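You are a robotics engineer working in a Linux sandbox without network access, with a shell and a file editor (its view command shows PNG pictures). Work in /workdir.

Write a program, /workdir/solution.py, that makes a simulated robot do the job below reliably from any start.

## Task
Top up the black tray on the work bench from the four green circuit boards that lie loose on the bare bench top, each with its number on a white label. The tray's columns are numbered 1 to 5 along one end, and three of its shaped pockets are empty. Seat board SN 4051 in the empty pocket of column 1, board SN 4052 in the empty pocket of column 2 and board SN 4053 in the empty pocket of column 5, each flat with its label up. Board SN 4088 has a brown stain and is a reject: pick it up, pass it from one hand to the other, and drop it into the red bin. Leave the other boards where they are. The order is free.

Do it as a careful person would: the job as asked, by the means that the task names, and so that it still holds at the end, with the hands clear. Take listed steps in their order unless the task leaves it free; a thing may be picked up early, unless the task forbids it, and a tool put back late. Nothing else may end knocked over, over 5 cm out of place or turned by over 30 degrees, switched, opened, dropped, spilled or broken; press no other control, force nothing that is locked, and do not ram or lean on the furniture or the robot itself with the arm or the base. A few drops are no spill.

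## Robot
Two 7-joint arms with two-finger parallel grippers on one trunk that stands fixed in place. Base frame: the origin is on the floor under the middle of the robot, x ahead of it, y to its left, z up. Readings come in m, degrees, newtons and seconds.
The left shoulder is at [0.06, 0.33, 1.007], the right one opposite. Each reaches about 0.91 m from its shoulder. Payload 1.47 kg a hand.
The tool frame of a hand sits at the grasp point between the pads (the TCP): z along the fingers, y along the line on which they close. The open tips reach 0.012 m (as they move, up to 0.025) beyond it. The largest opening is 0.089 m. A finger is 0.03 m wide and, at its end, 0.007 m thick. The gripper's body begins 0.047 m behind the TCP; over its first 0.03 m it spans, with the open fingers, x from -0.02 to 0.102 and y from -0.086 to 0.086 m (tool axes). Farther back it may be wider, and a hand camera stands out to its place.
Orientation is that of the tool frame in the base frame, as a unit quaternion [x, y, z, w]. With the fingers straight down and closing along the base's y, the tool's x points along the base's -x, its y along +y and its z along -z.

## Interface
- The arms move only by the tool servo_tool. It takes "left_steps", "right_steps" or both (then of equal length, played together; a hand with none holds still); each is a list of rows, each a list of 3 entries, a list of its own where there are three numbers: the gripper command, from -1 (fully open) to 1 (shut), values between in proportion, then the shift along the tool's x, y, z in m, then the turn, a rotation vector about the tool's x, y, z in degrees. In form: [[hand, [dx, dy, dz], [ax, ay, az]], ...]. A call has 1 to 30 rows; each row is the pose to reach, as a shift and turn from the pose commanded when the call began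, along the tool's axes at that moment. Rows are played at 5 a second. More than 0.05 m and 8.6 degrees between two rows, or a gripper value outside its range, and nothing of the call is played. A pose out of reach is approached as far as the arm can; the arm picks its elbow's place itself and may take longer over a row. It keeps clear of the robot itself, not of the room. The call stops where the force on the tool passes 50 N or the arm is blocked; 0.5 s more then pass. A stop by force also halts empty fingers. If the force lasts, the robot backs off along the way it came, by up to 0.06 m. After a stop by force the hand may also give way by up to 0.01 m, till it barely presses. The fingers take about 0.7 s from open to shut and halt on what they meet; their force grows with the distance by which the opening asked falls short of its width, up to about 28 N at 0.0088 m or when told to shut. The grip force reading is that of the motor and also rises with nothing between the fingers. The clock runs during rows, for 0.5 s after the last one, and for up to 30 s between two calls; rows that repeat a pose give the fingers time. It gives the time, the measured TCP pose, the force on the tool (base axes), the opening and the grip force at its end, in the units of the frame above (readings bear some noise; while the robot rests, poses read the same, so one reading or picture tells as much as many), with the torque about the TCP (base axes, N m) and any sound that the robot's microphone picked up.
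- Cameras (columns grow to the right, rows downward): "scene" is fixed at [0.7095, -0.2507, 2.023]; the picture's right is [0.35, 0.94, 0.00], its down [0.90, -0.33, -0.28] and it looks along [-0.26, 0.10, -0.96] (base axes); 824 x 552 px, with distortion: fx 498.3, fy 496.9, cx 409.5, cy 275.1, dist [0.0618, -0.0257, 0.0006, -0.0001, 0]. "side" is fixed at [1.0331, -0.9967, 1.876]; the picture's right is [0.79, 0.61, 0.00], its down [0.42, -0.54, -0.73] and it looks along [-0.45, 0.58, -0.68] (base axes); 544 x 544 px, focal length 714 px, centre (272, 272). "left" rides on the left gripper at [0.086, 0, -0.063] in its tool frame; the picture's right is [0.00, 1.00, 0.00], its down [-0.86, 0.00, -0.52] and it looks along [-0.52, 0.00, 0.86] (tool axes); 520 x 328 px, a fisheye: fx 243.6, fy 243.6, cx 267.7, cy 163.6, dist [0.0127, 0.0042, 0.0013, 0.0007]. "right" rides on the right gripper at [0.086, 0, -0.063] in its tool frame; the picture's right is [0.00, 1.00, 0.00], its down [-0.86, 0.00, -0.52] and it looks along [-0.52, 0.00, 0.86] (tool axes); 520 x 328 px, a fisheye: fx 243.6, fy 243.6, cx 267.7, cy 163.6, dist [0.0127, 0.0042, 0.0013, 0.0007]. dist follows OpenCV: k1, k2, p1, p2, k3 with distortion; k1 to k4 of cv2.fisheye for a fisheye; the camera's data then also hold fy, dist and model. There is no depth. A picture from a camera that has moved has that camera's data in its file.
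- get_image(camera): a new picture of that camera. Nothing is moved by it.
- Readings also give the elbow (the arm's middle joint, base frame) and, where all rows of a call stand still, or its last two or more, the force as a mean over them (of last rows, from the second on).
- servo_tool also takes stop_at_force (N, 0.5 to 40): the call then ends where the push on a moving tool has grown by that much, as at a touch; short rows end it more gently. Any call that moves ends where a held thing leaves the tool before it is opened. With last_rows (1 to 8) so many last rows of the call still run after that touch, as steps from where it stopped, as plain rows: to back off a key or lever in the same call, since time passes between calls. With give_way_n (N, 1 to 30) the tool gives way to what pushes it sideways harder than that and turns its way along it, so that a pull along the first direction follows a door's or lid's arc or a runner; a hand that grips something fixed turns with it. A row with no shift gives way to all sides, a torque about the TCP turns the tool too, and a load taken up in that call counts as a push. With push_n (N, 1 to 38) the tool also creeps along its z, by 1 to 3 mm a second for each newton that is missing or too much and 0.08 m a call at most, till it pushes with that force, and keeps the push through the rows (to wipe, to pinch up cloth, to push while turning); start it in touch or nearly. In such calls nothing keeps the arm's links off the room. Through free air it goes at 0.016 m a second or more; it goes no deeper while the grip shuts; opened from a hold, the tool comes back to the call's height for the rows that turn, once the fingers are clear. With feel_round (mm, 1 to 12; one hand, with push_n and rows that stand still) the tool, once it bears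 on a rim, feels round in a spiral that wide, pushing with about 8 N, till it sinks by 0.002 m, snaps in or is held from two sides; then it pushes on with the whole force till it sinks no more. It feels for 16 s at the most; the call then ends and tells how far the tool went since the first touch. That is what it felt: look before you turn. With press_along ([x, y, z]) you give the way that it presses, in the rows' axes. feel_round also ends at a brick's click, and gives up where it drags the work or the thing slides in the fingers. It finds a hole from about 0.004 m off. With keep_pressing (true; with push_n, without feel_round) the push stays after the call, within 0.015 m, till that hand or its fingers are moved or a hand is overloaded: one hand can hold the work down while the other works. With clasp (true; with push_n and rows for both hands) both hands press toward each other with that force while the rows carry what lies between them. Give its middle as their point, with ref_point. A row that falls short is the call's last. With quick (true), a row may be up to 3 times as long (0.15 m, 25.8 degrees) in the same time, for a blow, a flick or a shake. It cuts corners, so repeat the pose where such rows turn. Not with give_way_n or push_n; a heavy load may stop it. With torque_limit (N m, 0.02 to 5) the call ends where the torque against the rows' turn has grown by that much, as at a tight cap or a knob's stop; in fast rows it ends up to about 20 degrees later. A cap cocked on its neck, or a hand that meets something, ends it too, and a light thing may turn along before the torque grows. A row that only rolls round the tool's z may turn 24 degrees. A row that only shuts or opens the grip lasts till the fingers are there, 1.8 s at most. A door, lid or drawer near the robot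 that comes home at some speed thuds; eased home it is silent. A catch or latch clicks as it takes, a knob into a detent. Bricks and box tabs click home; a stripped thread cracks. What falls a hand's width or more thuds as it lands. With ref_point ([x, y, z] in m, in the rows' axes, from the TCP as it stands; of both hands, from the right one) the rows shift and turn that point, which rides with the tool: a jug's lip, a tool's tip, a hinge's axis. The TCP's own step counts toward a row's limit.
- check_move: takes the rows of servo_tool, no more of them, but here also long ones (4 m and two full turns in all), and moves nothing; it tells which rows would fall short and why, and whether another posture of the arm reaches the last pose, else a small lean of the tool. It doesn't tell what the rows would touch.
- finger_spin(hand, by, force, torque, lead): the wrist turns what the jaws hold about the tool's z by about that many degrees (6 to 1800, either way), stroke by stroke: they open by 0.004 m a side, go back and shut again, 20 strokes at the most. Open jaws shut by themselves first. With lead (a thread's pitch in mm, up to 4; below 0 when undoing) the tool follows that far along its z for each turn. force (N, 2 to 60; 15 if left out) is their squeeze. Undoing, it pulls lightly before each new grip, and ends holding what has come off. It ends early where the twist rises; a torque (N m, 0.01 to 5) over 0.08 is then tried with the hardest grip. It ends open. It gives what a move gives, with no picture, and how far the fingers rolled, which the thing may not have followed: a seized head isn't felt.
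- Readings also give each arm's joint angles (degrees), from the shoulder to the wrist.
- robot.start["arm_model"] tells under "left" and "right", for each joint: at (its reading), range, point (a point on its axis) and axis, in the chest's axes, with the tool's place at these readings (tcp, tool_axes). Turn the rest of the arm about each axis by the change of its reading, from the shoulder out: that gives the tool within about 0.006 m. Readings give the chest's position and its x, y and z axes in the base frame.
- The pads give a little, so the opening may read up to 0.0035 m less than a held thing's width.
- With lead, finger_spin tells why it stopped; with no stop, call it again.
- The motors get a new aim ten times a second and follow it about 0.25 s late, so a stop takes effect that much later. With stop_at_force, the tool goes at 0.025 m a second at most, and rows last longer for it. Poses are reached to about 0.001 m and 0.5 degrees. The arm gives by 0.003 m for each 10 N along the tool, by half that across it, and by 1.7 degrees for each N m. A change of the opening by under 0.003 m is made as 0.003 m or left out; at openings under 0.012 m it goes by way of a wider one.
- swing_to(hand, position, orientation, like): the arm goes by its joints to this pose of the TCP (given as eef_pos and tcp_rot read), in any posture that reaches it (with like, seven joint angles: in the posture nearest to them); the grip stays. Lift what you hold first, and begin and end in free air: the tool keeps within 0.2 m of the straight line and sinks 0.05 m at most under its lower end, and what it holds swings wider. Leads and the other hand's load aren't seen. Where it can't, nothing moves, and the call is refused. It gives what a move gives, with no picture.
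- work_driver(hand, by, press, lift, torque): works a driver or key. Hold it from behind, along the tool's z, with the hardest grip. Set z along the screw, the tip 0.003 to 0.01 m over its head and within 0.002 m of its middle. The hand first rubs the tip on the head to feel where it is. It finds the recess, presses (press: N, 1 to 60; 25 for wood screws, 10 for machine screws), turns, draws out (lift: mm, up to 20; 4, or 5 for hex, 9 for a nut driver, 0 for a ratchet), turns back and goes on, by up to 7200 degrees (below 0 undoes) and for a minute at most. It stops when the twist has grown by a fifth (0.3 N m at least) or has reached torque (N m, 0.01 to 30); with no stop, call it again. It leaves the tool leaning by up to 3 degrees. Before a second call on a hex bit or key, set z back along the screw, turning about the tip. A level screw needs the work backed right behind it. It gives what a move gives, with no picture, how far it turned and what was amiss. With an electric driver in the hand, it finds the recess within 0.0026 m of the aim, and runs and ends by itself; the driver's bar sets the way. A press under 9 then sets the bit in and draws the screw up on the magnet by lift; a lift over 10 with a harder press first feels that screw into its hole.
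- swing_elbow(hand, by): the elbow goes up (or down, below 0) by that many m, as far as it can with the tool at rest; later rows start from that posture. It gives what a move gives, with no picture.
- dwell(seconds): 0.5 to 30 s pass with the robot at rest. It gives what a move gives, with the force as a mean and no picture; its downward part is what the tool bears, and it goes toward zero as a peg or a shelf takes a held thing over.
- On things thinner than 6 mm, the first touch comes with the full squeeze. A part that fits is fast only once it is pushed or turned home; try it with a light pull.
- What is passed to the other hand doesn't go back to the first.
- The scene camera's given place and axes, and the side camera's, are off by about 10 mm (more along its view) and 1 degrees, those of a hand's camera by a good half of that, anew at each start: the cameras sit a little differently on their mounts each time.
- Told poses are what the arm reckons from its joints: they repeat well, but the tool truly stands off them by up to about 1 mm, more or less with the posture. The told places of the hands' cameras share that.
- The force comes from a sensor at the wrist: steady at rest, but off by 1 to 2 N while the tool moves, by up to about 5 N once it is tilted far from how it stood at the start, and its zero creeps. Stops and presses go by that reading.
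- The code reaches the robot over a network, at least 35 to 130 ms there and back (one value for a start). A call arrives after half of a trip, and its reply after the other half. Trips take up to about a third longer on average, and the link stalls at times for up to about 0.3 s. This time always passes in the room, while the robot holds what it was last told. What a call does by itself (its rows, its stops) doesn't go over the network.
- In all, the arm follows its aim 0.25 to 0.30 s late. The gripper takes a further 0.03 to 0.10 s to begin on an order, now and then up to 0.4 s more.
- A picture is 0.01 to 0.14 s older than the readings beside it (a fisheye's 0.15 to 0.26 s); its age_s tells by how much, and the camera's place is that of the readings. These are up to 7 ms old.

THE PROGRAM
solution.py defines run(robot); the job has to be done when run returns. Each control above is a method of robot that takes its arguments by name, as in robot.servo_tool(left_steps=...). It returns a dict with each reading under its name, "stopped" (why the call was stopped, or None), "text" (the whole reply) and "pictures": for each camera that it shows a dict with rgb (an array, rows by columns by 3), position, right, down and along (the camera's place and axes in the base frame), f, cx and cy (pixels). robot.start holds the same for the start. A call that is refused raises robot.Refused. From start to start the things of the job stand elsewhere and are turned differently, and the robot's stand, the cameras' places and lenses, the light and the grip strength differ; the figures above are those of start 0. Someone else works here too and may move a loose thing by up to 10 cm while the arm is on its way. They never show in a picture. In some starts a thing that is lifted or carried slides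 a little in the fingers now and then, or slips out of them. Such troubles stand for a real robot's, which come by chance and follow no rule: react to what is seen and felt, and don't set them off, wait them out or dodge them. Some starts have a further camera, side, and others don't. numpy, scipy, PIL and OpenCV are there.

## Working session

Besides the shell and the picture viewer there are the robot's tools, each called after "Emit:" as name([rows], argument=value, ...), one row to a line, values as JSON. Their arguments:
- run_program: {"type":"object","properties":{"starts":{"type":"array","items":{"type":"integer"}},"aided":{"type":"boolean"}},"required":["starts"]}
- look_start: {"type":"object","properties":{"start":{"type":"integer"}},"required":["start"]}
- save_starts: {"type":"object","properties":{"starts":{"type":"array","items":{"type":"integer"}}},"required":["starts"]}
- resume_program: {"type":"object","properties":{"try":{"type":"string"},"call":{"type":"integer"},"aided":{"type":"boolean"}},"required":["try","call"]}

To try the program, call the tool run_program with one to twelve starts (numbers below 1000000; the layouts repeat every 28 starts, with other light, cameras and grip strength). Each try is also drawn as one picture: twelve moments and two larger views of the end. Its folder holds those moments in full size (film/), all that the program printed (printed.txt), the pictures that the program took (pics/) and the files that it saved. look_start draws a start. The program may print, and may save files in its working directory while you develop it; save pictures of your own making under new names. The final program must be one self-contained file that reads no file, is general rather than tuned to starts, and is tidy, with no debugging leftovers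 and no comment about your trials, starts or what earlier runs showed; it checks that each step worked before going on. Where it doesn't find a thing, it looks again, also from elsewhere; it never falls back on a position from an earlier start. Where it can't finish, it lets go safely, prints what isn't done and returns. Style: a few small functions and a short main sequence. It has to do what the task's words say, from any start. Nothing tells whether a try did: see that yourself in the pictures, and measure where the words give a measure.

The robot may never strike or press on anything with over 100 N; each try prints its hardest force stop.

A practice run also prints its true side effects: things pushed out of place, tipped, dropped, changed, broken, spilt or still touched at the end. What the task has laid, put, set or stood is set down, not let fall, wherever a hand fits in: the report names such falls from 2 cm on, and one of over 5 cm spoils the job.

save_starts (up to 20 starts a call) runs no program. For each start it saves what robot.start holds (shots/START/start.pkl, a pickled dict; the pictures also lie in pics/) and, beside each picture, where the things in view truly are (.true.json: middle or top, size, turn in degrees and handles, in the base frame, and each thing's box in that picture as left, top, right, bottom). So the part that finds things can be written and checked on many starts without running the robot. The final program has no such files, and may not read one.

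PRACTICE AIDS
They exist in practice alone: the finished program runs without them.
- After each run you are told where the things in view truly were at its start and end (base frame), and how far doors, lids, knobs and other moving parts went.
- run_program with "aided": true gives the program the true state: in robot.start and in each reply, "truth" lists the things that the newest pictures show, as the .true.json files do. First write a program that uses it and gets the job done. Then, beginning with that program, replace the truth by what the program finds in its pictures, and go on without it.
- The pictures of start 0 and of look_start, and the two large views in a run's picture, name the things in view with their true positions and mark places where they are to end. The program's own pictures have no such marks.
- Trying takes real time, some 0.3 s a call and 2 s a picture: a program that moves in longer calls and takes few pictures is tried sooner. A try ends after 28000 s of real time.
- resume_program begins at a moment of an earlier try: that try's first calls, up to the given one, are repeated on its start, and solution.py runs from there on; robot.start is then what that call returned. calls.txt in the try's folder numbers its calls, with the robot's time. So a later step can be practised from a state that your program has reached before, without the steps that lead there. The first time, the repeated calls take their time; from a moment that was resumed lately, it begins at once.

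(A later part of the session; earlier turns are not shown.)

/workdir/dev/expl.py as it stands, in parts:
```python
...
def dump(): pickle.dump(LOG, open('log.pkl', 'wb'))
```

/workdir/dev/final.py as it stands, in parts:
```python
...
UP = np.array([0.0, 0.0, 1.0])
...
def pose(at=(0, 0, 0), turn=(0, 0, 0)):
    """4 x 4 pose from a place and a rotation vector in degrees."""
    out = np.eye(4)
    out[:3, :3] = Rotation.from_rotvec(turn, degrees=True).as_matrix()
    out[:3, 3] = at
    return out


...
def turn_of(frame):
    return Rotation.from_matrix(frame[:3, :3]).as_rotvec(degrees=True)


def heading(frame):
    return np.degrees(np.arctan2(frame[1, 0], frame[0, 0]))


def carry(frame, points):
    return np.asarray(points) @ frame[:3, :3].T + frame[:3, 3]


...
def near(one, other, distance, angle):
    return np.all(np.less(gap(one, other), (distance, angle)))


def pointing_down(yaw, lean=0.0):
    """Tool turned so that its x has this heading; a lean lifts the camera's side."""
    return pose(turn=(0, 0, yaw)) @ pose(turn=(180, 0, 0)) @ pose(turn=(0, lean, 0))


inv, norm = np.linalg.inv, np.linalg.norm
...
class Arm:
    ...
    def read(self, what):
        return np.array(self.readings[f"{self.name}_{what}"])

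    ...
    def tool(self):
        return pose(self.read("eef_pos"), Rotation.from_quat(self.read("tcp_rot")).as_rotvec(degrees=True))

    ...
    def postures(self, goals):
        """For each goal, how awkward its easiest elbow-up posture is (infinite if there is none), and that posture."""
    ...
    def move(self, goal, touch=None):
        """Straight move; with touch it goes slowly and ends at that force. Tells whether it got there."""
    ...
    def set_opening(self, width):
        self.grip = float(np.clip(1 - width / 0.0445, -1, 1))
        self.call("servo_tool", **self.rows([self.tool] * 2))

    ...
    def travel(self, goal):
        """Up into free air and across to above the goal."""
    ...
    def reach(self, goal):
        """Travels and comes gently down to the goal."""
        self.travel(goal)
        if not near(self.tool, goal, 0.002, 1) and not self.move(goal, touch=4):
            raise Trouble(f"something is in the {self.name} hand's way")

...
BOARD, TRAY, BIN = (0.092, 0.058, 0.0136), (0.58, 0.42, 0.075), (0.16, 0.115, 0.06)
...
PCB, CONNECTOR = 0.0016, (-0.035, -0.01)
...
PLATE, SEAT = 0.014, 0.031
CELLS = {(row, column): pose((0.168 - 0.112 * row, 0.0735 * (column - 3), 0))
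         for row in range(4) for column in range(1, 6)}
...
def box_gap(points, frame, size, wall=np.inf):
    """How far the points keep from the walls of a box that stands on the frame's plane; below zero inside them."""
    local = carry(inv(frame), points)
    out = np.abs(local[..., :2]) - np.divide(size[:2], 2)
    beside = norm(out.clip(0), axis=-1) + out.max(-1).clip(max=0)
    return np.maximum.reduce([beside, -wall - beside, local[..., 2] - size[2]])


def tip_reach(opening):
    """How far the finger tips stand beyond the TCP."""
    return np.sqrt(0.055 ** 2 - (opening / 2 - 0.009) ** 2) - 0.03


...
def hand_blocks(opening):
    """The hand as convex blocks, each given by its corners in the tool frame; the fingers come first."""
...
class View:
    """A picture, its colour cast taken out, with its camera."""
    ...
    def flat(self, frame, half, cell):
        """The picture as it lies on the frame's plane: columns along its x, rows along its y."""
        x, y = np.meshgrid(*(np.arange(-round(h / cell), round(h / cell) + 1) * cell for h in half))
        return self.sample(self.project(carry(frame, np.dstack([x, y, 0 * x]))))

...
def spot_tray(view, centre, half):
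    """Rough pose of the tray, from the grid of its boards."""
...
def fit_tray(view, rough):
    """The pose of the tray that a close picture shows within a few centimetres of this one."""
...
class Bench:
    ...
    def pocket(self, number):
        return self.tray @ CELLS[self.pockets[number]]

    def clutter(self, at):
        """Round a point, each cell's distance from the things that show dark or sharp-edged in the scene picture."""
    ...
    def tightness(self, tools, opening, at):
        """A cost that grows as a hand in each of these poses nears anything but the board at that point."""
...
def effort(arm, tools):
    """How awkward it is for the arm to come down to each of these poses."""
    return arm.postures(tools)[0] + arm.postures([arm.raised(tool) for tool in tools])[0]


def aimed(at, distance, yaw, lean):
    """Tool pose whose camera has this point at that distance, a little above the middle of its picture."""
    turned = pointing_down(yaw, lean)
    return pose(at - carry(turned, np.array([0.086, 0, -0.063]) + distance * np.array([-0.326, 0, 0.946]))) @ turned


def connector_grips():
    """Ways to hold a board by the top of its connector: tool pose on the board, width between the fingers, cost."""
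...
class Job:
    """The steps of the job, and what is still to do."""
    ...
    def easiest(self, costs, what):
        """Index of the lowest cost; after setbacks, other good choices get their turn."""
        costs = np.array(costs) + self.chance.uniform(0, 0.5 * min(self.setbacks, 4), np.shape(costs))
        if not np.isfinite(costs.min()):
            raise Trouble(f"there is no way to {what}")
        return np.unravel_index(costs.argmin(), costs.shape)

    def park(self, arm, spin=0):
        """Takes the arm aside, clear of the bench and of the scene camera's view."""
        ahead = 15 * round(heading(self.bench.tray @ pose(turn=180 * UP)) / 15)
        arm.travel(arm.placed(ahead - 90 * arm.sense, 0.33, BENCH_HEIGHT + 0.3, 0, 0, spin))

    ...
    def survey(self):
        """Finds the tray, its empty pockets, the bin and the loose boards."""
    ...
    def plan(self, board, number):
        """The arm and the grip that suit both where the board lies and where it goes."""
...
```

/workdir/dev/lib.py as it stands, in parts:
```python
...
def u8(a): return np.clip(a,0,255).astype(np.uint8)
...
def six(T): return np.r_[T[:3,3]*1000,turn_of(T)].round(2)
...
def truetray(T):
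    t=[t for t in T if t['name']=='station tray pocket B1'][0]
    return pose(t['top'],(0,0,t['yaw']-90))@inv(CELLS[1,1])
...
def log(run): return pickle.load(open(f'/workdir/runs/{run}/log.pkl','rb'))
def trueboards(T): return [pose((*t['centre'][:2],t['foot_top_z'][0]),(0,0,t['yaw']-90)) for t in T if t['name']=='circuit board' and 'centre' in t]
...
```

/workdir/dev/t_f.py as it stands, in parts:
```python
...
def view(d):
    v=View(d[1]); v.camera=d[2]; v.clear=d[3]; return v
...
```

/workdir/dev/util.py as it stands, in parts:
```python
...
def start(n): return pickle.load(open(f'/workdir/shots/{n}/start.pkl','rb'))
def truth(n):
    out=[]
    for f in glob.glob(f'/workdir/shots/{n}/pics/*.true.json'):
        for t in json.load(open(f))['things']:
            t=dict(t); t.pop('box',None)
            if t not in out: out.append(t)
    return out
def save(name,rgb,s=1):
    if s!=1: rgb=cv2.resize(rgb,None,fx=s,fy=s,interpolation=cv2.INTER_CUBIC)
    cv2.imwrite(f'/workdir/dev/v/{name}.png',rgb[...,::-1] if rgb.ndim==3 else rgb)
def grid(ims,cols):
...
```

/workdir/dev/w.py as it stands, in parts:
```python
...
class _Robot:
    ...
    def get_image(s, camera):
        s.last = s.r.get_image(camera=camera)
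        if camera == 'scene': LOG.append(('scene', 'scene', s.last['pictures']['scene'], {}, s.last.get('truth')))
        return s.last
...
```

View /workdir/start0/pics/000_scene.png

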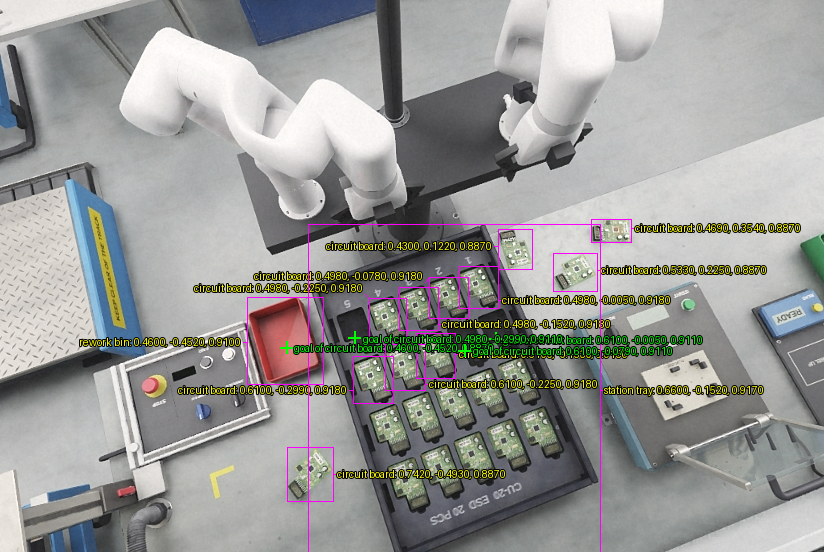

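```bash
cd /workdir/dev; cat util.py; cat > t_top2.py <<'E'
from lib import *
import sys
ims=[]
for n in map(int,sys.argv[1:]):
    s=start(n); T=truth(n); v=View(s['pictures']['scene']); mid=np.array([.55,0,.88])
    rough=spot_tray(v,mid+SEAT*UP,(.6,.95)); tray=truetray(T); v.camera=tray@inv(rough)@v.camera
    F=tray@pose((0.1,0,-SEAT),(0,0,90))
    c=.003
    im,seen=v.flat(F,(.75,.42),c)
    im=u8(im*200*seen[...,None])[:, :].copy()
    def px(p): l=carry(inv(F),p); return (int(l[0]/c+im.shape[1]//2),int(l[1]/c+im.shape[0]//2))
    for sh in ([.06,.33,1],[.06,-.33,1]): cv2.circle(im,px(np.array(sh)),4,(255,0,0),-1); cv2.circle(im,px(np.array(sh)),int(.7/c),(255,0,0),1)
    im=im[::-1].copy()
    cv2.putText(im,str(n),(5,20),0,.7,(255,255,0),2)
    ims.append(im)
W=3
while len(ims)%W: ims.append(0*ims[0])
g=np.vstack([np.hstack(ims[i:i+W]) for i in range(0,len(ims),W)])
from PIL import Image; Image.fromarray(g).save('v/g.png'); print(g.shape)
E
python t_top2.py 1 3 5 13 17 21 27 8 11 20 0 14
```

```text
import pickle, json, numpy as np, cv2, glob, os
def start(n): return pickle.load(open(f'/workdir/shots/{n}/start.pkl','rb'))
def truth(n):
    out=[]
    for f in glob.glob(f'/workdir/shots/{n}/pics/*.true.json'):
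        for t in json.load(open(f))['things']:
            t=dict(t); t.pop('box',None)
            if t not in out: out.append(t)
    return out
def save(name,rgb,s=1):
    if s!=1: rgb=cv2.resize(rgb,None,fx=s,fy=s,interpolation=cv2.INTER_CUBIC)
    cv2.imwrite(f'/workdir/dev/v/{name}.png',rgb[...,::-1] if rgb.ndim==3 else rgb)
def grid(ims,cols):
    h=max(i.shape[0] for i in ims); w=max(i.shape[1] for i in ims)
    rows=(len(ims)+cols-1)//cols
    g=np.zeros((rows*h,cols*w,3),np.uint8)
    for k,i in enumerate(ims):
        if i.ndim==2: i=np.dstack([i]*3)
        g[k//cols*h:k//cols*h+i.shape[0],k%cols*w:k%cols*w+i.shape[1]]=i
    return g
(1124, 1503, 3)
```

View /workdir/dev/v/g.png

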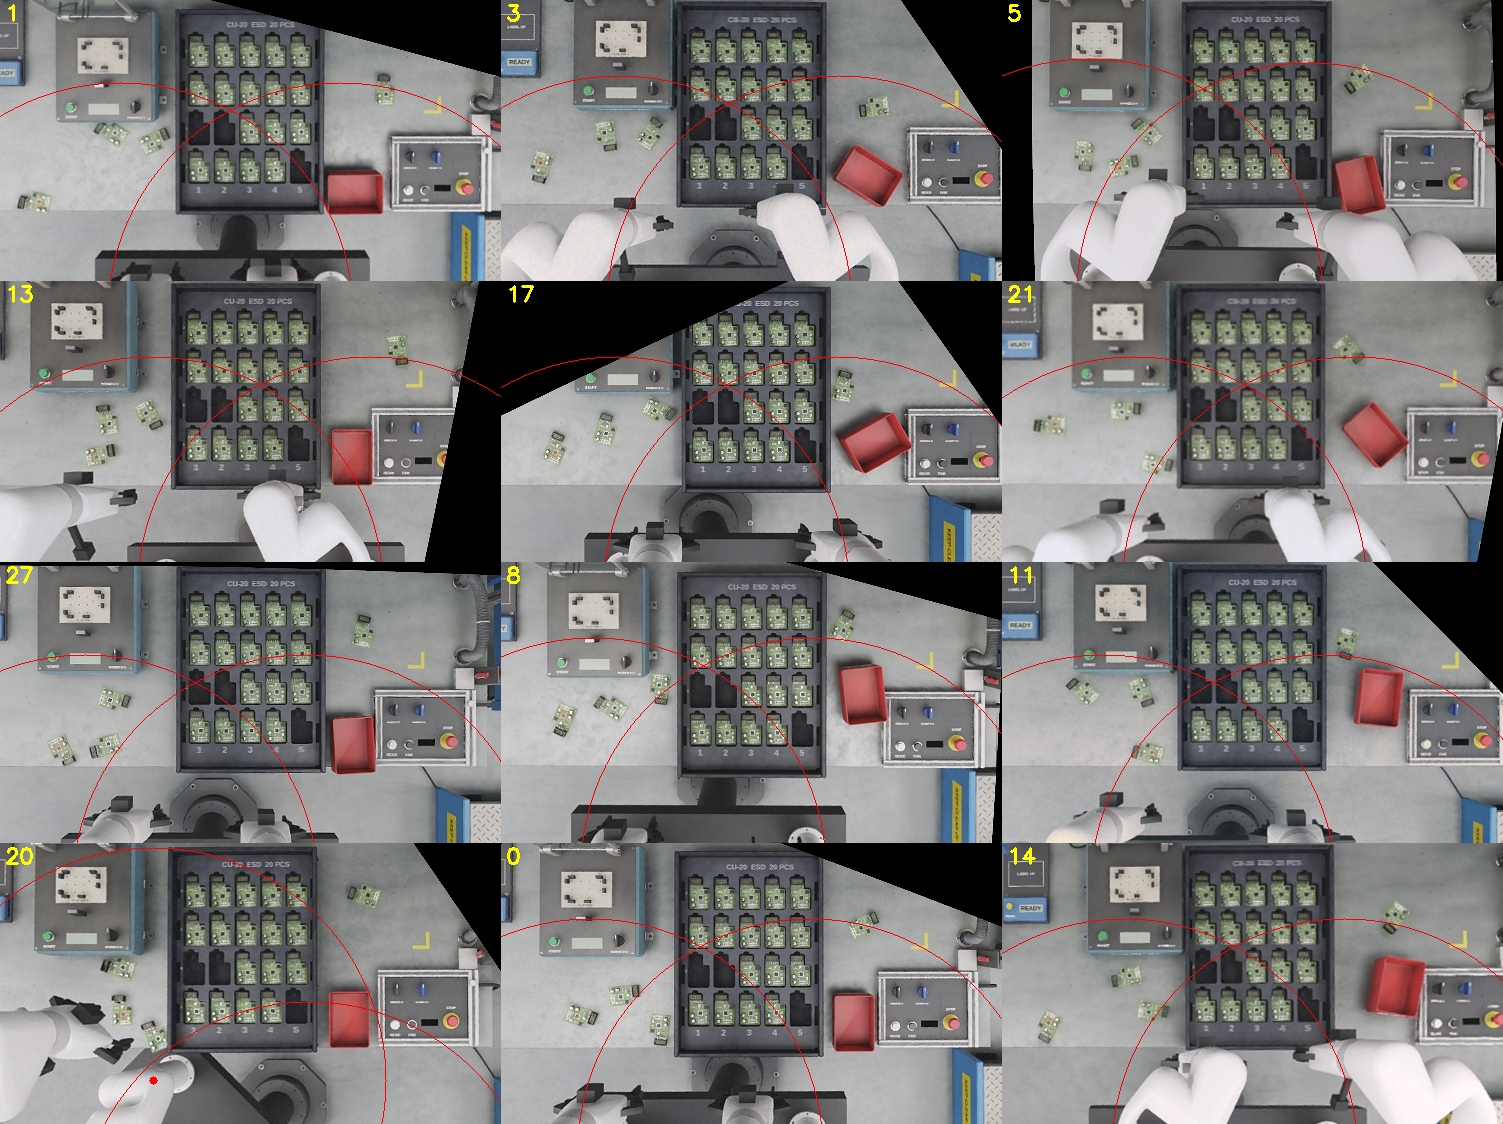

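```bash
cd /workdir/dev; cat > t_p.py <<'E'
from lib import *
L=log('008_start14')
for i,l in enumerate(L): 
    if l[0] in('survey','check_hold') : print(i,l[0],l[1],l[3]['who'][:2],end=' | ')
tag,cam,pic,rd,tr=[l for l in L if l[0]=='survey'][0]
v=View(pic,rd['mount']); tray=fit_tray(v,rd['tray'])
im,seen=v.flat(tray@pose((0.11,-0.08,PLATE)),(.13,.14),.0004)
save('g',u8((im.clip(0)**.6)*230))
E
python t_p.py; cat > t_why.py <<'E'
from lib import *
import sys,time
class R: pass
for n in map(int,sys.argv[1:]):
    r=R(); r.start=start(n); T=truth(n); job=Job(r); b=job.bench
    b.view=View(r.start['pictures']['scene']); mid=np.array([.55,0,.88])
    rough=spot_tray(b.view,mid+SEAT*UP,(.6,.95)); b.tray=truetray(T); b.view.camera=b.tray@inv(rough)@b.view.camera
    t=[t for t in T if t['name']=='rework bin'][0]; b.bin=pose((*t['centre'][:2],.88),t['yaw']*UP)
    b.boards=sorted([x for x in trueboards(T) if x[2,3]<.89],key=lambda x:carry(inv(b.tray),x[:3,3])[1]); b.pockets={'4051':(1,1),'4052':(1,2),'4053':(0,5)}
    grips, widths, costs = map(np.array, zip(*connector_grips()))
    for B,num in zip(b.boards,('4088','4051','4051','4053')):
        try: job.plan(B,num); continue
        except Trouble: pass
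        arm=job.arms[num=='4053']
        t=np.array([b.tightness([B@g],w+.016,B[:3,3])[0] for g,w in zip(grips,widths)])
        t0=time.time(); e=effort(arm,B@grips); dt=time.time()-t0
        P=b.pocket(num if num!='4088' else '4052')@pose(.007*UP)
        t2=np.array([b.tightness([P@g],w+.01,P[:3,3])[0] for g,w in zip(grips,widths)]); e2=effort(arm,P@grips)
        f=lambda x:' '.join(''.join('#' if np.isfinite(y) else '.' for y in row) for row in x.reshape(4,8))
        print(n,num,six(inv(b.tray)@B)[[0,1,5]].round(),'room',f(t),'| ik',f(e),'| pocket',f(t2+e2),round(dt,2))
E
python t_why.py 1 3 5 13 17 21 27 8 11 20
```

```text
3 survey right ['survey', 'run'] | 6 survey right ['survey', 'run'] | 9 check_hold left ['check_hold', 'pick'] | 10 check_hold left ['check_hold', 'hand_over'] | 15 check_hold right ['check_hold', 'pick'] | 16 check_hold right ['check_hold', 'align'] | 17 check_hold right ['check_hold', 'align'] | 18 check_hold right ['check_hold', 'seat'] | 22 check_hold left ['check_hold', 'pick'] | 23 check_hold left ['check_hold', 'align'] | 24 check_hold left ['check_hold', 'align'] | 25 check_hold left ['check_hold', 'seat'] | 29 check_hold right ['check_hold', 'pick'] | 30 check_hold right ['check_hold', 'align'] | 31 check_hold right ['check_hold', 'align'] | 32 check_hold right ['check_hold', 'seat'] | 33 check_hold right ['check_hold', 'align'] | 34 check_hold right ['check_hold', 'seat'] | 1 4051 [  72. -416.   56.] room ........ ........ ........ ........ | ik #######. .####### ######.. ######## | pocket ####.... ..###### .####... ...##### 0.12
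1 4051 [ 102. -284.  -67.] room ........ ........ ........ ........ | ik #######. ######.. .####### ######## | pocket ####.... ..###### .####... ...##### 0.1
3 4051 [  80. -295.  -39.] room ........ ........ ........ ........ | ik ######.. ######## ######## .####### | pocket ####.... .####### .#####.. ...##### 0.12
5 4051 [  69. -316.   40.] room ........ ........ ........ ........ | ik ######## ######## #######. ######## | pocket #####... ..###### #####... ..###### 0.16
13 4051 [  93. -423.    5.] room ........ ........ ........ ........ | ik ######.. ######## ######## .####### | pocket #####... ######## ######## ..###### 0.11
17 4051 [  69. -278. -119.] room ........ ........ ........ ........ | ik ######## ######.. .####### ######## | pocket ####.... ..###### .####... ...##### 0.12
21 4051 [  70. -381.  -94.] room ........ ........ ........ ........ | ik ######## ######.. .####### ######## | pocket #####... ######## #######. ..###### 0.12
27 4051 [  93. -406. -109.] room ..###### ######.. ...##### #####... | ik ######## ######.. .####### ######## | pocket ##...... ......## #....... .....### 0.12
8 4053 [-130.  279.  -31.] room ..#####. #######. ...##### ...###.. | ik #....... ........ ........ ......## | pocket ######## ######## ######## ######## 0.12
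11 4053 [-76. 279. 162.] room ##.#.... #.####.. ...####. ...#.### | ik ....#### ......## #....... ###..... | pocket #######. ######## ######## ######## 0.1
20 4088 [  47. -391.   71.] room ........ ........ ........ ........ | ik ######## ######## ######## ######## | pocket ######## ######## .####### ######## 0.11
```

View /workdir/dev/v/g.png

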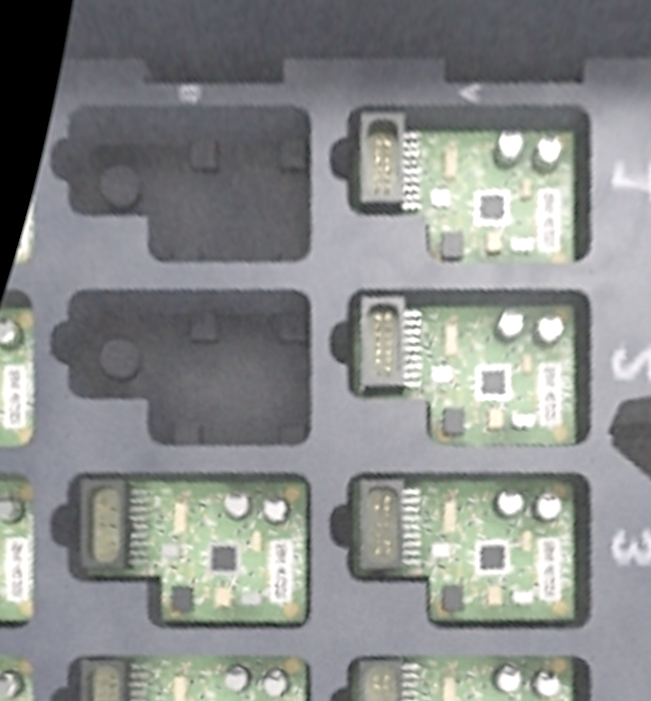

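```bash
cd /workdir/dev; cat > t_cl.py <<'E'
from lib import *
import sys,time
class R: pass
ims=[]
for n,k in [(1,1),(1,2),(3,2),(5,2),(13,1),(17,2),(21,1),(20,0),(27,1),(8,3),(11,3),(20,1)]:
    r=R(); r.start=start(n); T=truth(n); job=Job(r); b=job.bench
    b.view=View(r.start['pictures']['scene']); mid=np.array([.55,0,.88])
    rough=spot_tray(b.view,mid+SEAT*UP,(.6,.95)); b.tray=truetray(T); b.view.camera=b.tray@inv(rough)@b.view.camera
    t=[t for t in T if t['name']=='rework bin'][0]; b.bin=pose((*t['centre'][:2],.88),t['yaw']*UP)
    b.boards=sorted([x for x in trueboards(T) if x[2,3]<.89],key=lambda x:carry(inv(b.tray),x[:3,3])[1])
    at=b.boards[k][:3,3]; F=pose(at); c=.001
    im,seen=b.view.flat(F,(.17,.17),c); im=u8(im*210).copy()
    x,y=np.meshgrid(*[np.arange(-170,171)*c]*2); P=carry(F,np.dstack([x,y,0*x]))
    d=b.clutter(at)(P)
    cs,_=cv2.findContours(np.uint8(d<0),cv2.RETR_LIST,cv2.CHAIN_APPROX_NONE); cv2.drawContours(im,cs,-1,(255,0,0),1)
    cs,_=cv2.findContours(np.uint8(box_gap(P-[0,0,1],b.tray_foot,TRAY)<0),cv2.RETR_LIST,cv2.CHAIN_APPROX_NONE); cv2.drawContours(im,cs,-1,(0,255,255),1)
    im=cv2.rotate(im,cv2.ROTATE_90_COUNTERCLOCKWISE)[:,::-1].copy()
    cv2.putText(im,f'{n} cam {b.view.camera[:2,3].round(2)}',(5,20),0,.5,(255,255,0),1); ims.append(im)
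    if n==1 and k==1: print([(t['name'],{a:t[a] for a in t if a not in('name',)}) for t in T if 'circuit' not in t['name'] and 'pocket' not in t['name']])
save('g',grid(ims,4))
E
python t_cl.py
```

```text
[('rework bin', {'centre': [0.443, -0.363, 0.91], 'size': [0.16, 0.115, 0.06], 'yaw': 91.0, 'tilt': 0, 'foot_top_z': [0.88, 0.94]}), ('tester power switch', {'centre': [0.697, 0.26, 0.966], 'handles': [[0.697, 0.26, 0.973]], 'moves': 'turns', 'axis': [0.0, 0.0, -1.0], 'pivot': [0.697, 0.26, 0.955], 'now': 0.0, 'shut_open': [0.0, 90.0]})]
```

View /workdir/dev/v/g.png

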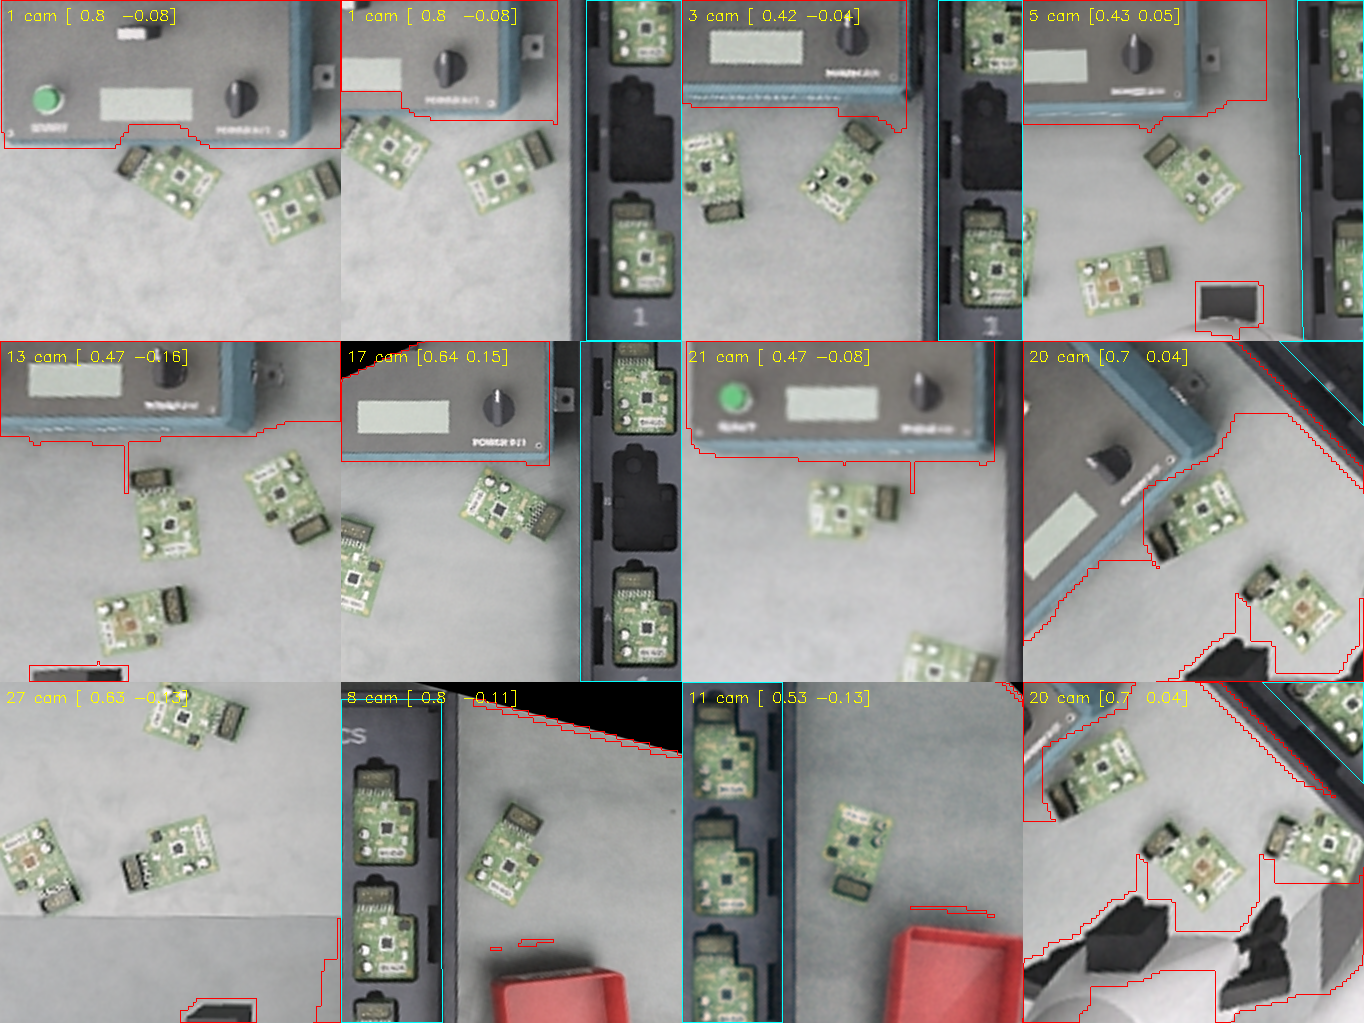

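```bash
cd /workdir/dev; cat x2.py
```

```text
def run(robot):
    np.set_printoptions(suppress=True, linewidth=200)
    job = Job(robot); arm = job.arms[0]; out = []
    def tb(T, at): 
        t = min([t for t in T if t['name'] == 'circuit board'], key=lambda t: norm(np.subtract(t['centre'], at)))
        return t, pose((*t['centre'][:2], 0.88), (0, 0, t['yaw'] - 90))
    t, board = tb(robot.start['truth'], (0.45, 0.7, 0.88)); home = pose((0.47, max(board[1, 3], 0.45), 0.88), heading(board) * UP)
    drops = 0
    for rep in range(24):
        if rep == 4 and not drops: break
        yaw, w = ((0, .035), (90, .017))[rep % 2]
        grip = pose((*CONNECTOR, 0.007 + tip_reach(w))) @ pointing_down(yaw)
        try:
            arm.held = None
            arm.travel(board @ grip)
            arm.set_opening(w + .016); arm.move(pose(0.03 * UP) @ board @ grip)
            t, board = tb(robot.get_image(camera='left')['truth'], board[:3, 3])
            if gap(arm.tool, board @ grip)[0] > 0.04: arm.travel(board @ grip); arm.move(pose(0.03 * UP) @ board @ grip)
            arm.move(board @ grip); arm.set_opening(0)
            T0 = home @ grip; t0 = arm.readings['time_s']; line = f'{yaw} {arm.read("opening")}:'
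            for k, T in enumerate([pose(.1 * UP) @ arm.tool] + [pose(d) @ T0 for d in [(0, -.04, .1), (0, .1, .1), (0, -.04, .1), (0, .1, .1), (0, -.04, .1), (0, .1, .1), (0, 0, .1)]]):
                arm.move(T)
                if arm.read('opening') < 0.008: line += f' drop k={k} t={arm.readings["time_s"] - t0:.1f} z={arm.tool[2, 3] - T0[2, 3]:.3f}'; drops += 1; break
            else: arm.move(pose(0.03 * UP) @ T0); arm.move(pose(0.002 * UP) @ T0, touch=3); line += f' kept {arm.read("opening")}'
            arm.set_opening(0.051); arm.move(pose(0.03 * UP) @ arm.tool)
            under = arm.tool @ inv(grip)
            t, board = tb(robot.get_image(camera='left')['truth'], under[:3, 3])
            out.append(line + f' end tilt {t["tilt"]} off {norm(board[:2, 3] - under[:2, 3]):.3f}')
            if t['tilt'] > 3: break
        except (Trouble, robot.Refused) as e: out.append(str(e)); break
    open('events.txt', 'w').write('\n'.join(out) + '\n')
```

```bash
cd /workdir/dev; cat > x3.py <<'E'
def run(robot):
    np.set_printoptions(suppress=True, linewidth=200, precision=1)
    job = Job(robot); arm = job.arms[0]; out = []
    def say(*a): out.append(' '.join(map(str, a))); open('events.txt', 'w').write('\n'.join(out) + '\n')
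    def tb(T, at):
        t = min([t for t in T if t['name'] == 'circuit board'], key=lambda t: norm(np.subtract(t['centre'], at)))
        return t, pose((*t['centre'][:2], 0.88), (0, 0, t['yaw'] - 90))
    def see(at): return tb(robot.get_image(camera='left')['truth'], at[:3, 3])
    six = lambda T: np.r_[T[:3, 3] * 1000, turn_of(T)]
    t, board = tb(robot.start['truth'], (0.45, 0.7, 0.88))
    def tip(at, yaw=0, lean=0, w=0): return pose(at) @ pointing_down(yaw, lean) @ pose((0, 0, -tip_reach(w)))
    arm.travel(board @ tip((0, 0, .03))); arm.set_opening(0); arm.move(board @ tip((0, 0, .03)))
    t, board = see(board); say('board', six(board))
    for name, at, yaw in (('bench', (0.075, 0), 0), ('cans', (.026, -.018), 0), ('chip', (.012, .003), 0), ('coil', (0.0, .021), 0), ('pcb', (-.016, -.008), 90), ('label', (.038, .012), 90), ('conn', CONNECTOR, 90)):
        arm.move(board @ tip((*at, .02), yaw)); arm.move(board @ tip((*at, -.004), yaw), touch=2)
        say(name, 'tip z', round(1000 * (arm.tool[2, 3] - tip_reach(0) - .88), 1), arm.read('contact_force'))
        arm.move(pose(0.02 * UP) @ arm.tool)
    goal = pose((.5, .52, .88), heading(board) * UP)
    for k, (at, yaw, lean, force, d, turn) in enumerate([((.008, .005), 0, 0, 3, (.03, .05), 0), ((.008, .005), 0, 0, 6, (0.0, .05), 0), ((.008, .005), 0, 0, 6, (0, .04), 30), ((.03, .012), 90, 0, 5, (0, -.04), 0), ((.03, .012), 0, 25, 5, (0, .04), 0), (CONNECTOR, 90, 0, 5, (0.0, -.04), 0)]):
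        t, board = see(board)
        arm.move(board @ tip((*at, .025), yaw, lean)); arm.move(board @ tip((*at, -.004), yaw, lean), touch=force)
        f = arm.read('contact_force'); goal = pose((*d, 0)) @ board @ pose(turn=turn * UP)
        arm.move(goal @ inv(board) @ arm.tool); f2 = arm.read('contact_force')
        arm.move(pose(0.03 * UP) @ arm.tool)
        t, board = see(goal); say('drag', k, f, f2, 'err', six(inv(goal) @ board), 'tilt', t['tilt'])
    for lean, x, lift in ((0, .018, .0005), (0, .03, .001), (25, .02, .0005), (-20, .02, .0005), (0, .018, .0015)):
        t, board = see(board)
        corner = -0.015 * np.sign(lean)
        g = pose((x + corner * np.cos(np.radians(lean)), 0, 0)) @ pointing_down(0, lean) @ pose((-corner, 0, -tip_reach(.058)))
        arm.move(pose(.02 * UP) @ board @ g); arm.set_opening(.068)
        ok = arm.move(pose(-.008 * UP) @ board @ g, touch=2); z = (arm.tool[2, 3] - (board @ g)[2, 3]) * 1000; f = arm.read('contact_force')
        arm.move(pose((tip_reach(.058) - tip_reach(.068) + lift) * UP) @ arm.tool)
        arm.set_opening(0); w = arm.read('opening'); f2 = arm.read('contact_force'); T = arm.tool
        arm.move(pose(.03 * UP) @ arm.tool); t, b2 = see(board)
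        say('edge', lean, x, lift, 'touch at', round(z, 1), f, 'closed', w, f2, 'lifted', arm.read('opening'), t['foot_top_z'], t['tilt'])
        arm.move(pose(.002 * UP) @ T); arm.set_opening(.07); arm.move(pose(.03 * UP) @ arm.tool)
E
cat final.py x3.py > ../solution.py
```

```text
(no output)
```

Emit:
run_program(starts=[28,14], aided=true)

```text
start 28: the program ran to its end; ended at 152 s after 119 calls; force stops 0; side effects: none; picture: runs/011_start28/film.png
truly, at the start (base frame, m): circuit board middle [0.469, 0.354, 0.887], turned 158.0 degrees; rework bin middle [0.46, -0.452, 0.91], turned 180.0 degrees; circuit board middle [0.533, 0.225, 0.887], turned -175.0 degrees; station tray pocket B1 top [0.61, -0.005, 0.911], turned -90.0 degrees; circuit board middle [0.43, 0.122, 0.887], turned 83.0 degrees; station tray pocket B2 top [0.61, -0.079, 0.911], turned -90.0 degrees; circuit board middle [0.742, -0.493, 0.887], turned -159.0 degrees; station tray pocket A5 top [0.498, -0.299, 0.911], turned -90.0 degrees; circuit board middle [0.498, -0.225, 0.918], turned -90.0 degrees; circuit board middle [0.498, -0.152, 0.918], turned -91.0 degrees; circuit board middle [0.498, -0.005, 0.918], turned -90.0 degrees; circuit board middle [0.498, -0.078, 0.918], turned -91.0 degrees; circuit board middle [0.61, -0.225, 0.918], turned -90.0 degrees; circuit board middle [0.61, -0.153, 0.918], turned -90.0 degrees; circuit board middle [0.61, -0.299, 0.918], turned -89.0 degrees; tester power switch middle [0.697, 0.21, 0.966], turned to 0.0 degrees (shut 0.0, open 90.0)
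truly, at the end (base frame, m): circuit board middle [0.454, 0.383, 0.887], turned 173.0 degrees; rework bin middle [0.46, -0.452, 0.91], turned 180.0 degrees; circuit board middle [0.533, 0.225, 0.887], turned -175.0 degrees; station tray pocket B1 top [0.61, -0.005, 0.911], turned -90.0 degrees; circuit board middle [0.43, 0.122, 0.887], turned 83.0 degrees; station tray pocket B2 top [0.61, -0.079, 0.911], turned -90.0 degrees; circuit board middle [0.742, -0.493, 0.887], turned -159.0 degrees; station tray pocket A5 top [0.498, -0.299, 0.911], turned -90.0 degrees; green start button middle [0.695, 0.39, 0.961], slid to -0.0 (shut 0.0, open 0.004); circuit board middle [0.498, -0.225, 0.918], turned -90.0 degrees; circuit board middle [0.498, -0.152, 0.918], turned -91.0 degrees; tester power switch middle [0.697, 0.21, 0.966], turned to 0.0 degrees (shut 0.0, open 90.0); circuit board middle [0.498, -0.078, 0.918], turned -91.0 degrees; circuit board middle [0.498, -0.005, 0.918], turned -90.0 degrees; circuit board middle [0.61, -0.225, 0.918], turned -90.0 degrees; circuit board middle [0.61, -0.153, 0.918], turned -90.0 degrees
truly, parts that move: tester power switch turns from 0 (shut) to 90 (open) degrees: 0 at the start, 0 to 0 on the way, 0 at the end; green start button slides from 0 (shut) to 4 (open) mm: -0 at the start, -0 to -0 on the way, -0 at the end

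start 14: the program ran to its end; ended at 159 s after 119 calls; force stops 0; side effects: none; picture: runs/011_start14/film.png
truly, at the start (base frame, m): circuit board middle [0.438, 0.568, 0.887], turned 61.0 degrees; rework bin middle [0.549, -0.455, 0.91], turned 170.0 degrees; circuit board middle [0.588, 0.33, 0.887], turned 7.0 degrees; station tray pocket B1 top [0.61, 0.095, 0.914], turned -90.0 degrees; circuit board middle [0.481, 0.248, 0.887], turned 167.0 degrees; station tray pocket B2 top [0.61, 0.021, 0.913], turned -90.0 degrees; circuit board middle [0.759, -0.469, 0.887], turned 50.0 degrees; station tray pocket A5 top [0.498, -0.199, 0.911], turned -90.0 degrees; circuit board middle [0.498, -0.123, 0.919], turned -90.0 degrees; circuit board middle [0.498, -0.051, 0.919], turned -91.0 degrees; circuit board middle [0.498, 0.096, 0.92], turned -90.0 degrees; circuit board middle [0.498, 0.023, 0.92], turned -91.0 degrees; circuit board middle [0.61, -0.123, 0.919], turned -90.0 degrees; circuit board middle [0.61, -0.051, 0.919], turned -90.0 degrees; circuit board middle [0.61, -0.198, 0.918], turned -91.0 degrees; station tray middle [0.66, -0.052, 0.919], turned -90.0 degrees
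truly, at the end (base frame, m): circuit board middle [0.465, 0.713, 0.887], turned 96.0 degrees; rework bin middle [0.549, -0.455, 0.91], turned 170.0 degrees; circuit board middle [0.588, 0.33, 0.887], turned 7.0 degrees; station tray pocket B1 top [0.61, 0.095, 0.914], turned -90.0 degrees; circuit board middle [0.481, 0.248, 0.887], turned 167.0 degrees; station tray pocket B2 top [0.61, 0.021, 0.913], turned -90.0 degrees; circuit board middle [0.759, -0.469, 0.887], turned 50.0 degrees; station tray pocket A5 top [0.498, -0.199, 0.911], turned -90.0 degrees; passed bin middle [0.73, 0.8, 0.91], turned -180.0 degrees; yellow read button middle [0.795, 0.672, 0.914], slid to -0.0 (shut 0.0, open 0.004); circuit board middle [0.498, -0.123, 0.919], turned -90.0 degrees; circuit board middle [0.498, -0.051, 0.919], turned -91.0 degrees; circuit board middle [0.498, 0.023, 0.92], turned -91.0 degrees; circuit board middle [0.61, -0.123, 0.919], turned -90.0 degrees; circuit board middle [0.498, 0.096, 0.92], turned -90.0 degrees; circuit board middle [0.61, -0.051, 0.919], turned -90.0 degrees
truly, parts that move: green start button slides from 0 (shut) to 4 (open) mm: -0 at the start, -0 to -0 on the way, -0 at the end; yellow read button slides from 0 (shut) to 4 (open) mm: -0 at the start, -0 to -0 on the way, -0 at the end; tester power switch turns from 0 (shut) to 90 (open) degrees: 0 at the start, 0 to 0 on the way, 0 at the end
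```

```bash
cd /workdir; cat runs/011_start28/events.txt runs/011_start14/events.txt
```

```text
board [469. 354. 880.   0.   0.  68.]
bench tip z -0.3 [-0.2  0.4  0.9]
cans tip z 8.6 [0.3 0.1 0.1]
chip tip z 3.9 [0.5 0.1 1.1]
coil tip z 5.2 [-0.2  0.2  1. ]
pcb tip z 5.3 [-0.3 -0.1  0.6]
label tip z 1.2 [-0.1  0.3  1. ]
conn tip z 13.2 [0.1 0.3 0.6]
drag 0 [-0.3 -0.3  1.3] [-0.1 -0.1  0.2] err [-57.4  10.1   0.    0.    0.    0. ] tilt 0
drag 1 [-0.5  0.   1.3] [ 0.  -0.7  2.5] err [-8.  -4.2  0.   0.   0.  -1. ] tilt 0
drag 2 [-0.1  0.1  0.7] [ 0.2 -0.3  0.9] err [-23.9   2.3   0.    0.    0.  -20. ] tilt 0
drag 3 [-0.2  0.2  0.8] [-0.5  1.2  2.5] err [9.8 2.1 0.  0.  0.  1. ] tilt 0
drag 4 [-0.2  0.2  1. ] [-0.2  0.1 -0.4] err [-36.7  -5.1   0.    0.    0.    2. ] tilt 0
drag 5 [-0.5  0.1  0.9] [-0.1  0.3  0. ] err [37.7  5.   0.   0.   0.  -0. ] tilt 0
edge 0 0.018 0.0005 touch at -2.1 [-0.4  0.2  0.4] closed 0.0467 [-0.2 -0.6  5.1] lifted 0.0467 [0.907, 0.92] 0
edge 0 0.03 0.001 touch at -1.8 [-0.3  0.2  1. ] closed 0.0464 [ 0.2 -0.2  3.7] lifted 0.0464 [0.908, 0.921] 0
edge 25 0.02 0.0005 touch at -1.9 [-0.1  0.5  1.7] closed 0.0576 [ 0.2  0.2 -0.3] lifted 0.0576 [0.91, 0.924] 0
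edge -20 0.02 0.0005 touch at -2.0 [-0.2  0.4  1.2] closed 0.012 [ 0.5 -0.2  7.3] lifted 0.012 [0.906, 0.919] 0
edge 0 0.018 0.0015 touch at -2.0 [0.  0.4 0.5] closed 0.0467 [-1.4 -0.2  3.8] lifted 0.0467 [0.908, 0.922] 0
board [438. 568. 880.   0.   0. -29.]
bench tip z -0.6 [-0.3  0.2  0.2]
cans tip z 8.3 [-0.1  0.2  0.4]
chip tip z 3.5 [-0.2  0.5  1.1]
coil tip z 4.9 [-0.3  0.2  0.3]
pcb tip z 5.2 [-0.2  0.2  0. ]
label tip z 1.1 [-0.1 -0.5  0.5]
conn tip z 12.8 [0.  0.1 0.1]
drag 0 [0.1 0.2 1. ] [-0.9 -1.4  3.3] err [ 0.2 -4.5  0.   0.   0.  -0. ] tilt 0
drag 1 [0.1 0.  1.3] [-0.5 -0.5  1.7] err [-0.9 -0.5  0.   0.   0.  -0. ] tilt 0
drag 2 [-0.1  0.   0.6] [-0.4 -1.1  2.7] err [-0.1 -3.   0.   0.   0.  -1. ] tilt 0
drag 3 [-0.5 -0.2  1.2] [-0.5  0.5  2.3] err [ 0.  4.  0.  0.  0. -1.] tilt 0
drag 4 [-0.3  0.1  0.3] [-0.2  0.  -0.1] err [ 0. -1.  0.  0.  0.  4.] tilt 0
drag 5 [-0.6  0.3  0.1] [-0.4  0.8  2. ] err [ 1.6 30.   0.   0.   0.   1. ] tilt 0
edge 0 0.018 0.0005 touch at -2.7 [-0.2 -0.4  0.9] closed 0.0469 [-0.3  0.   4.7] lifted 0.0469 [0.906, 0.92] 0
edge 0 0.03 0.001 touch at -2.4 [-0.1  0.6  0.6] closed 0.0465 [-1.  -1.1  4.6] lifted 0.0465 [0.907, 0.921] 0
edge 25 0.02 0.0005 touch at -2.5 [-0.4  0.2  0.5] closed 0.0469 [0.2 0.3 4.1] lifted 0.0469 [0.907, 0.921] 0
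edge -20 0.02 0.0005 touch at -2.1 [-0.3 -0.3  0.6] closed 0.0119 [0.3 0.6 6.6] lifted 0.0119 [0.906, 0.92] 1
edge 0 0.018 0.0015 touch at -2.2 [-0.2  0.4  0.9] closed 0.0469 [ 0.5 -0.2  2.6] lifted 0.0469 [0.908, 0.922] 0
```

```bash
cd /workdir/dev
cat > x4.py <<'E'
import pickle
def run(robot):
    np.set_printoptions(suppress=True, linewidth=200, precision=1)
    job = Job(robot); arm = job.arms[0]; out = []; LOG = []; b = job.bench; rng = np.random.default_rng(int(robot.start['left_eef_pos'][0] * 1e4))
    def say(*a): out.append(' '.join(map(str, a))); open('events.txt', 'w').write('\n'.join(out) + '\n')
    def loose(T): return [t for t in T if t['name'] == 'circuit board' and not any(norm(np.subtract(t['centre'], (b.tray @ c)[:3, 3] + .007 * UP)) < .005 for c in CELLS.values())]
    def tb(T, at):
        t = min(loose(T), key=lambda t: norm(np.subtract(t['centre'], at)[:2]))
        return t, pose((*t['centre'][:2], t['centre'][2] - .0068), (0, 0, t['yaw'] - 90))
    job.survey(); LOG.append(('scene', 'scene', b.view.lens, {'tray': b.tray}, None))
    boards = [x for x in b.boards if x[1, 3] > b.tray[1, 3]][::-1]
    n = 0
    for k, board in enumerate(boards):
      for rep in range(9):
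        try:
            arm.held = None
            t, board = tb(robot.get_image(camera='scene')['truth'], board[:3, 3])
            grips, widths, costs = map(np.array, zip(*connector_grips()))
            costs = costs + b.tightness(board @ grips, .051, board[:3, 3]) + effort(arm, board @ grips) + 3 * np.abs(grips[:, 2, 0])
            j, = job.easiest(costs, 'grip'); grip, w = grips[j], widths[j]
            arm.travel(board @ grip); arm.set_opening(w + .016); arm.reach(pose(0.03 * UP) @ board @ grip)
            t, b2 = tb(robot.get_image(camera='left')['truth'], board[:3, 3])
            if not near(b2, board, .004, 4): board = b2; continue
            arm.move(board @ grip, touch=4); arm.set_opening(0)
            if abs(arm.read('opening') - w) > .004: say('miss'); break
            arm.held = inv(grip); arm.level = b.top + .087
            mode = 'wall' if rng.random() < .65 else 'tray'
            for _ in range(20):
                yaw = 0 if rng.random() < .4 else rng.uniform(-180, 180); x = (.19, .07, .13)[k]
                ends = [b.tray @ pose((x, y, .087 - SEAT), yaw * UP) @ grip for y in ((-.245, -.165) if mode == 'wall' else (-.14, -.02))]
                if np.isfinite(arm.postures(ends)[0]).all(): break
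            try:
                arm.travel(ends[0])
                for i in range(200): arm.move(ends[i % 2])
            except Trouble as e: pass
            arm.level = b.top + .11; arm.held = None
            under = arm.tool @ inv(grip); arm.set_opening(0.03); arm.move(pose(0.05 * UP) @ arm.tool); arm.set_opening(.089)
            t, board = tb(robot.get_image(camera='left')['truth'] + robot.get_image(camera='scene')['truth'], under[:3, 3])
            say(len(LOG), 'from', (1000 * (inv(b.tray) @ under)[:3, 3]).round(), round(heading(inv(b.tray) @ under)), '->', (1000 * carry(inv(b.tray), t['centre'])).round(), 'tilt', t['tilt'], 'z', (1000 * (np.array(t['foot_top_z']) - b.top)).round())
            if t['tilt'] > 2 or t['centre'][2] > .895:
                for d in (0.2, 0.15):
                    tools = [aimed(np.array(t['centre']) + [*rng.uniform(-.02, .02, 2), 0], d, yaw, lean) for yaw in range(0, 360, 24) for lean in (0, 15, 30)]
                    tools = [x for x in tools if carry(x, hand_blocks(.089))[..., 2].min() > b.top + .085]
                    if not tools: continue
                    j, = job.easiest(effort(arm, tools) + rng.uniform(0, 1, len(tools)), 'look'); arm.reach(tools[j])
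                    r = robot.get_image(camera='left')
                    LOG.append(('drop', 'left', r['pictures']['left'], {'mount': arm.mount, 'tray': b.tray, 'bin': b.bin, 'tool': arm.tool, 'under': under, 't': t}, r['truth']))
                job.park(arm); r = robot.get_image(camera='scene'); LOG.append(('scene', 'scene', r['pictures']['scene'], {'tray': b.tray, 't': t}, r['truth']))
            if t['tilt'] > 2: break
        except (Trouble, robot.Refused) as e: say('trouble', e); break
    pickle.dump(LOG, open('log.pkl', 'wb'))
E
cat final.py x4.py > ../solution.py
```

```text
(no output)
```

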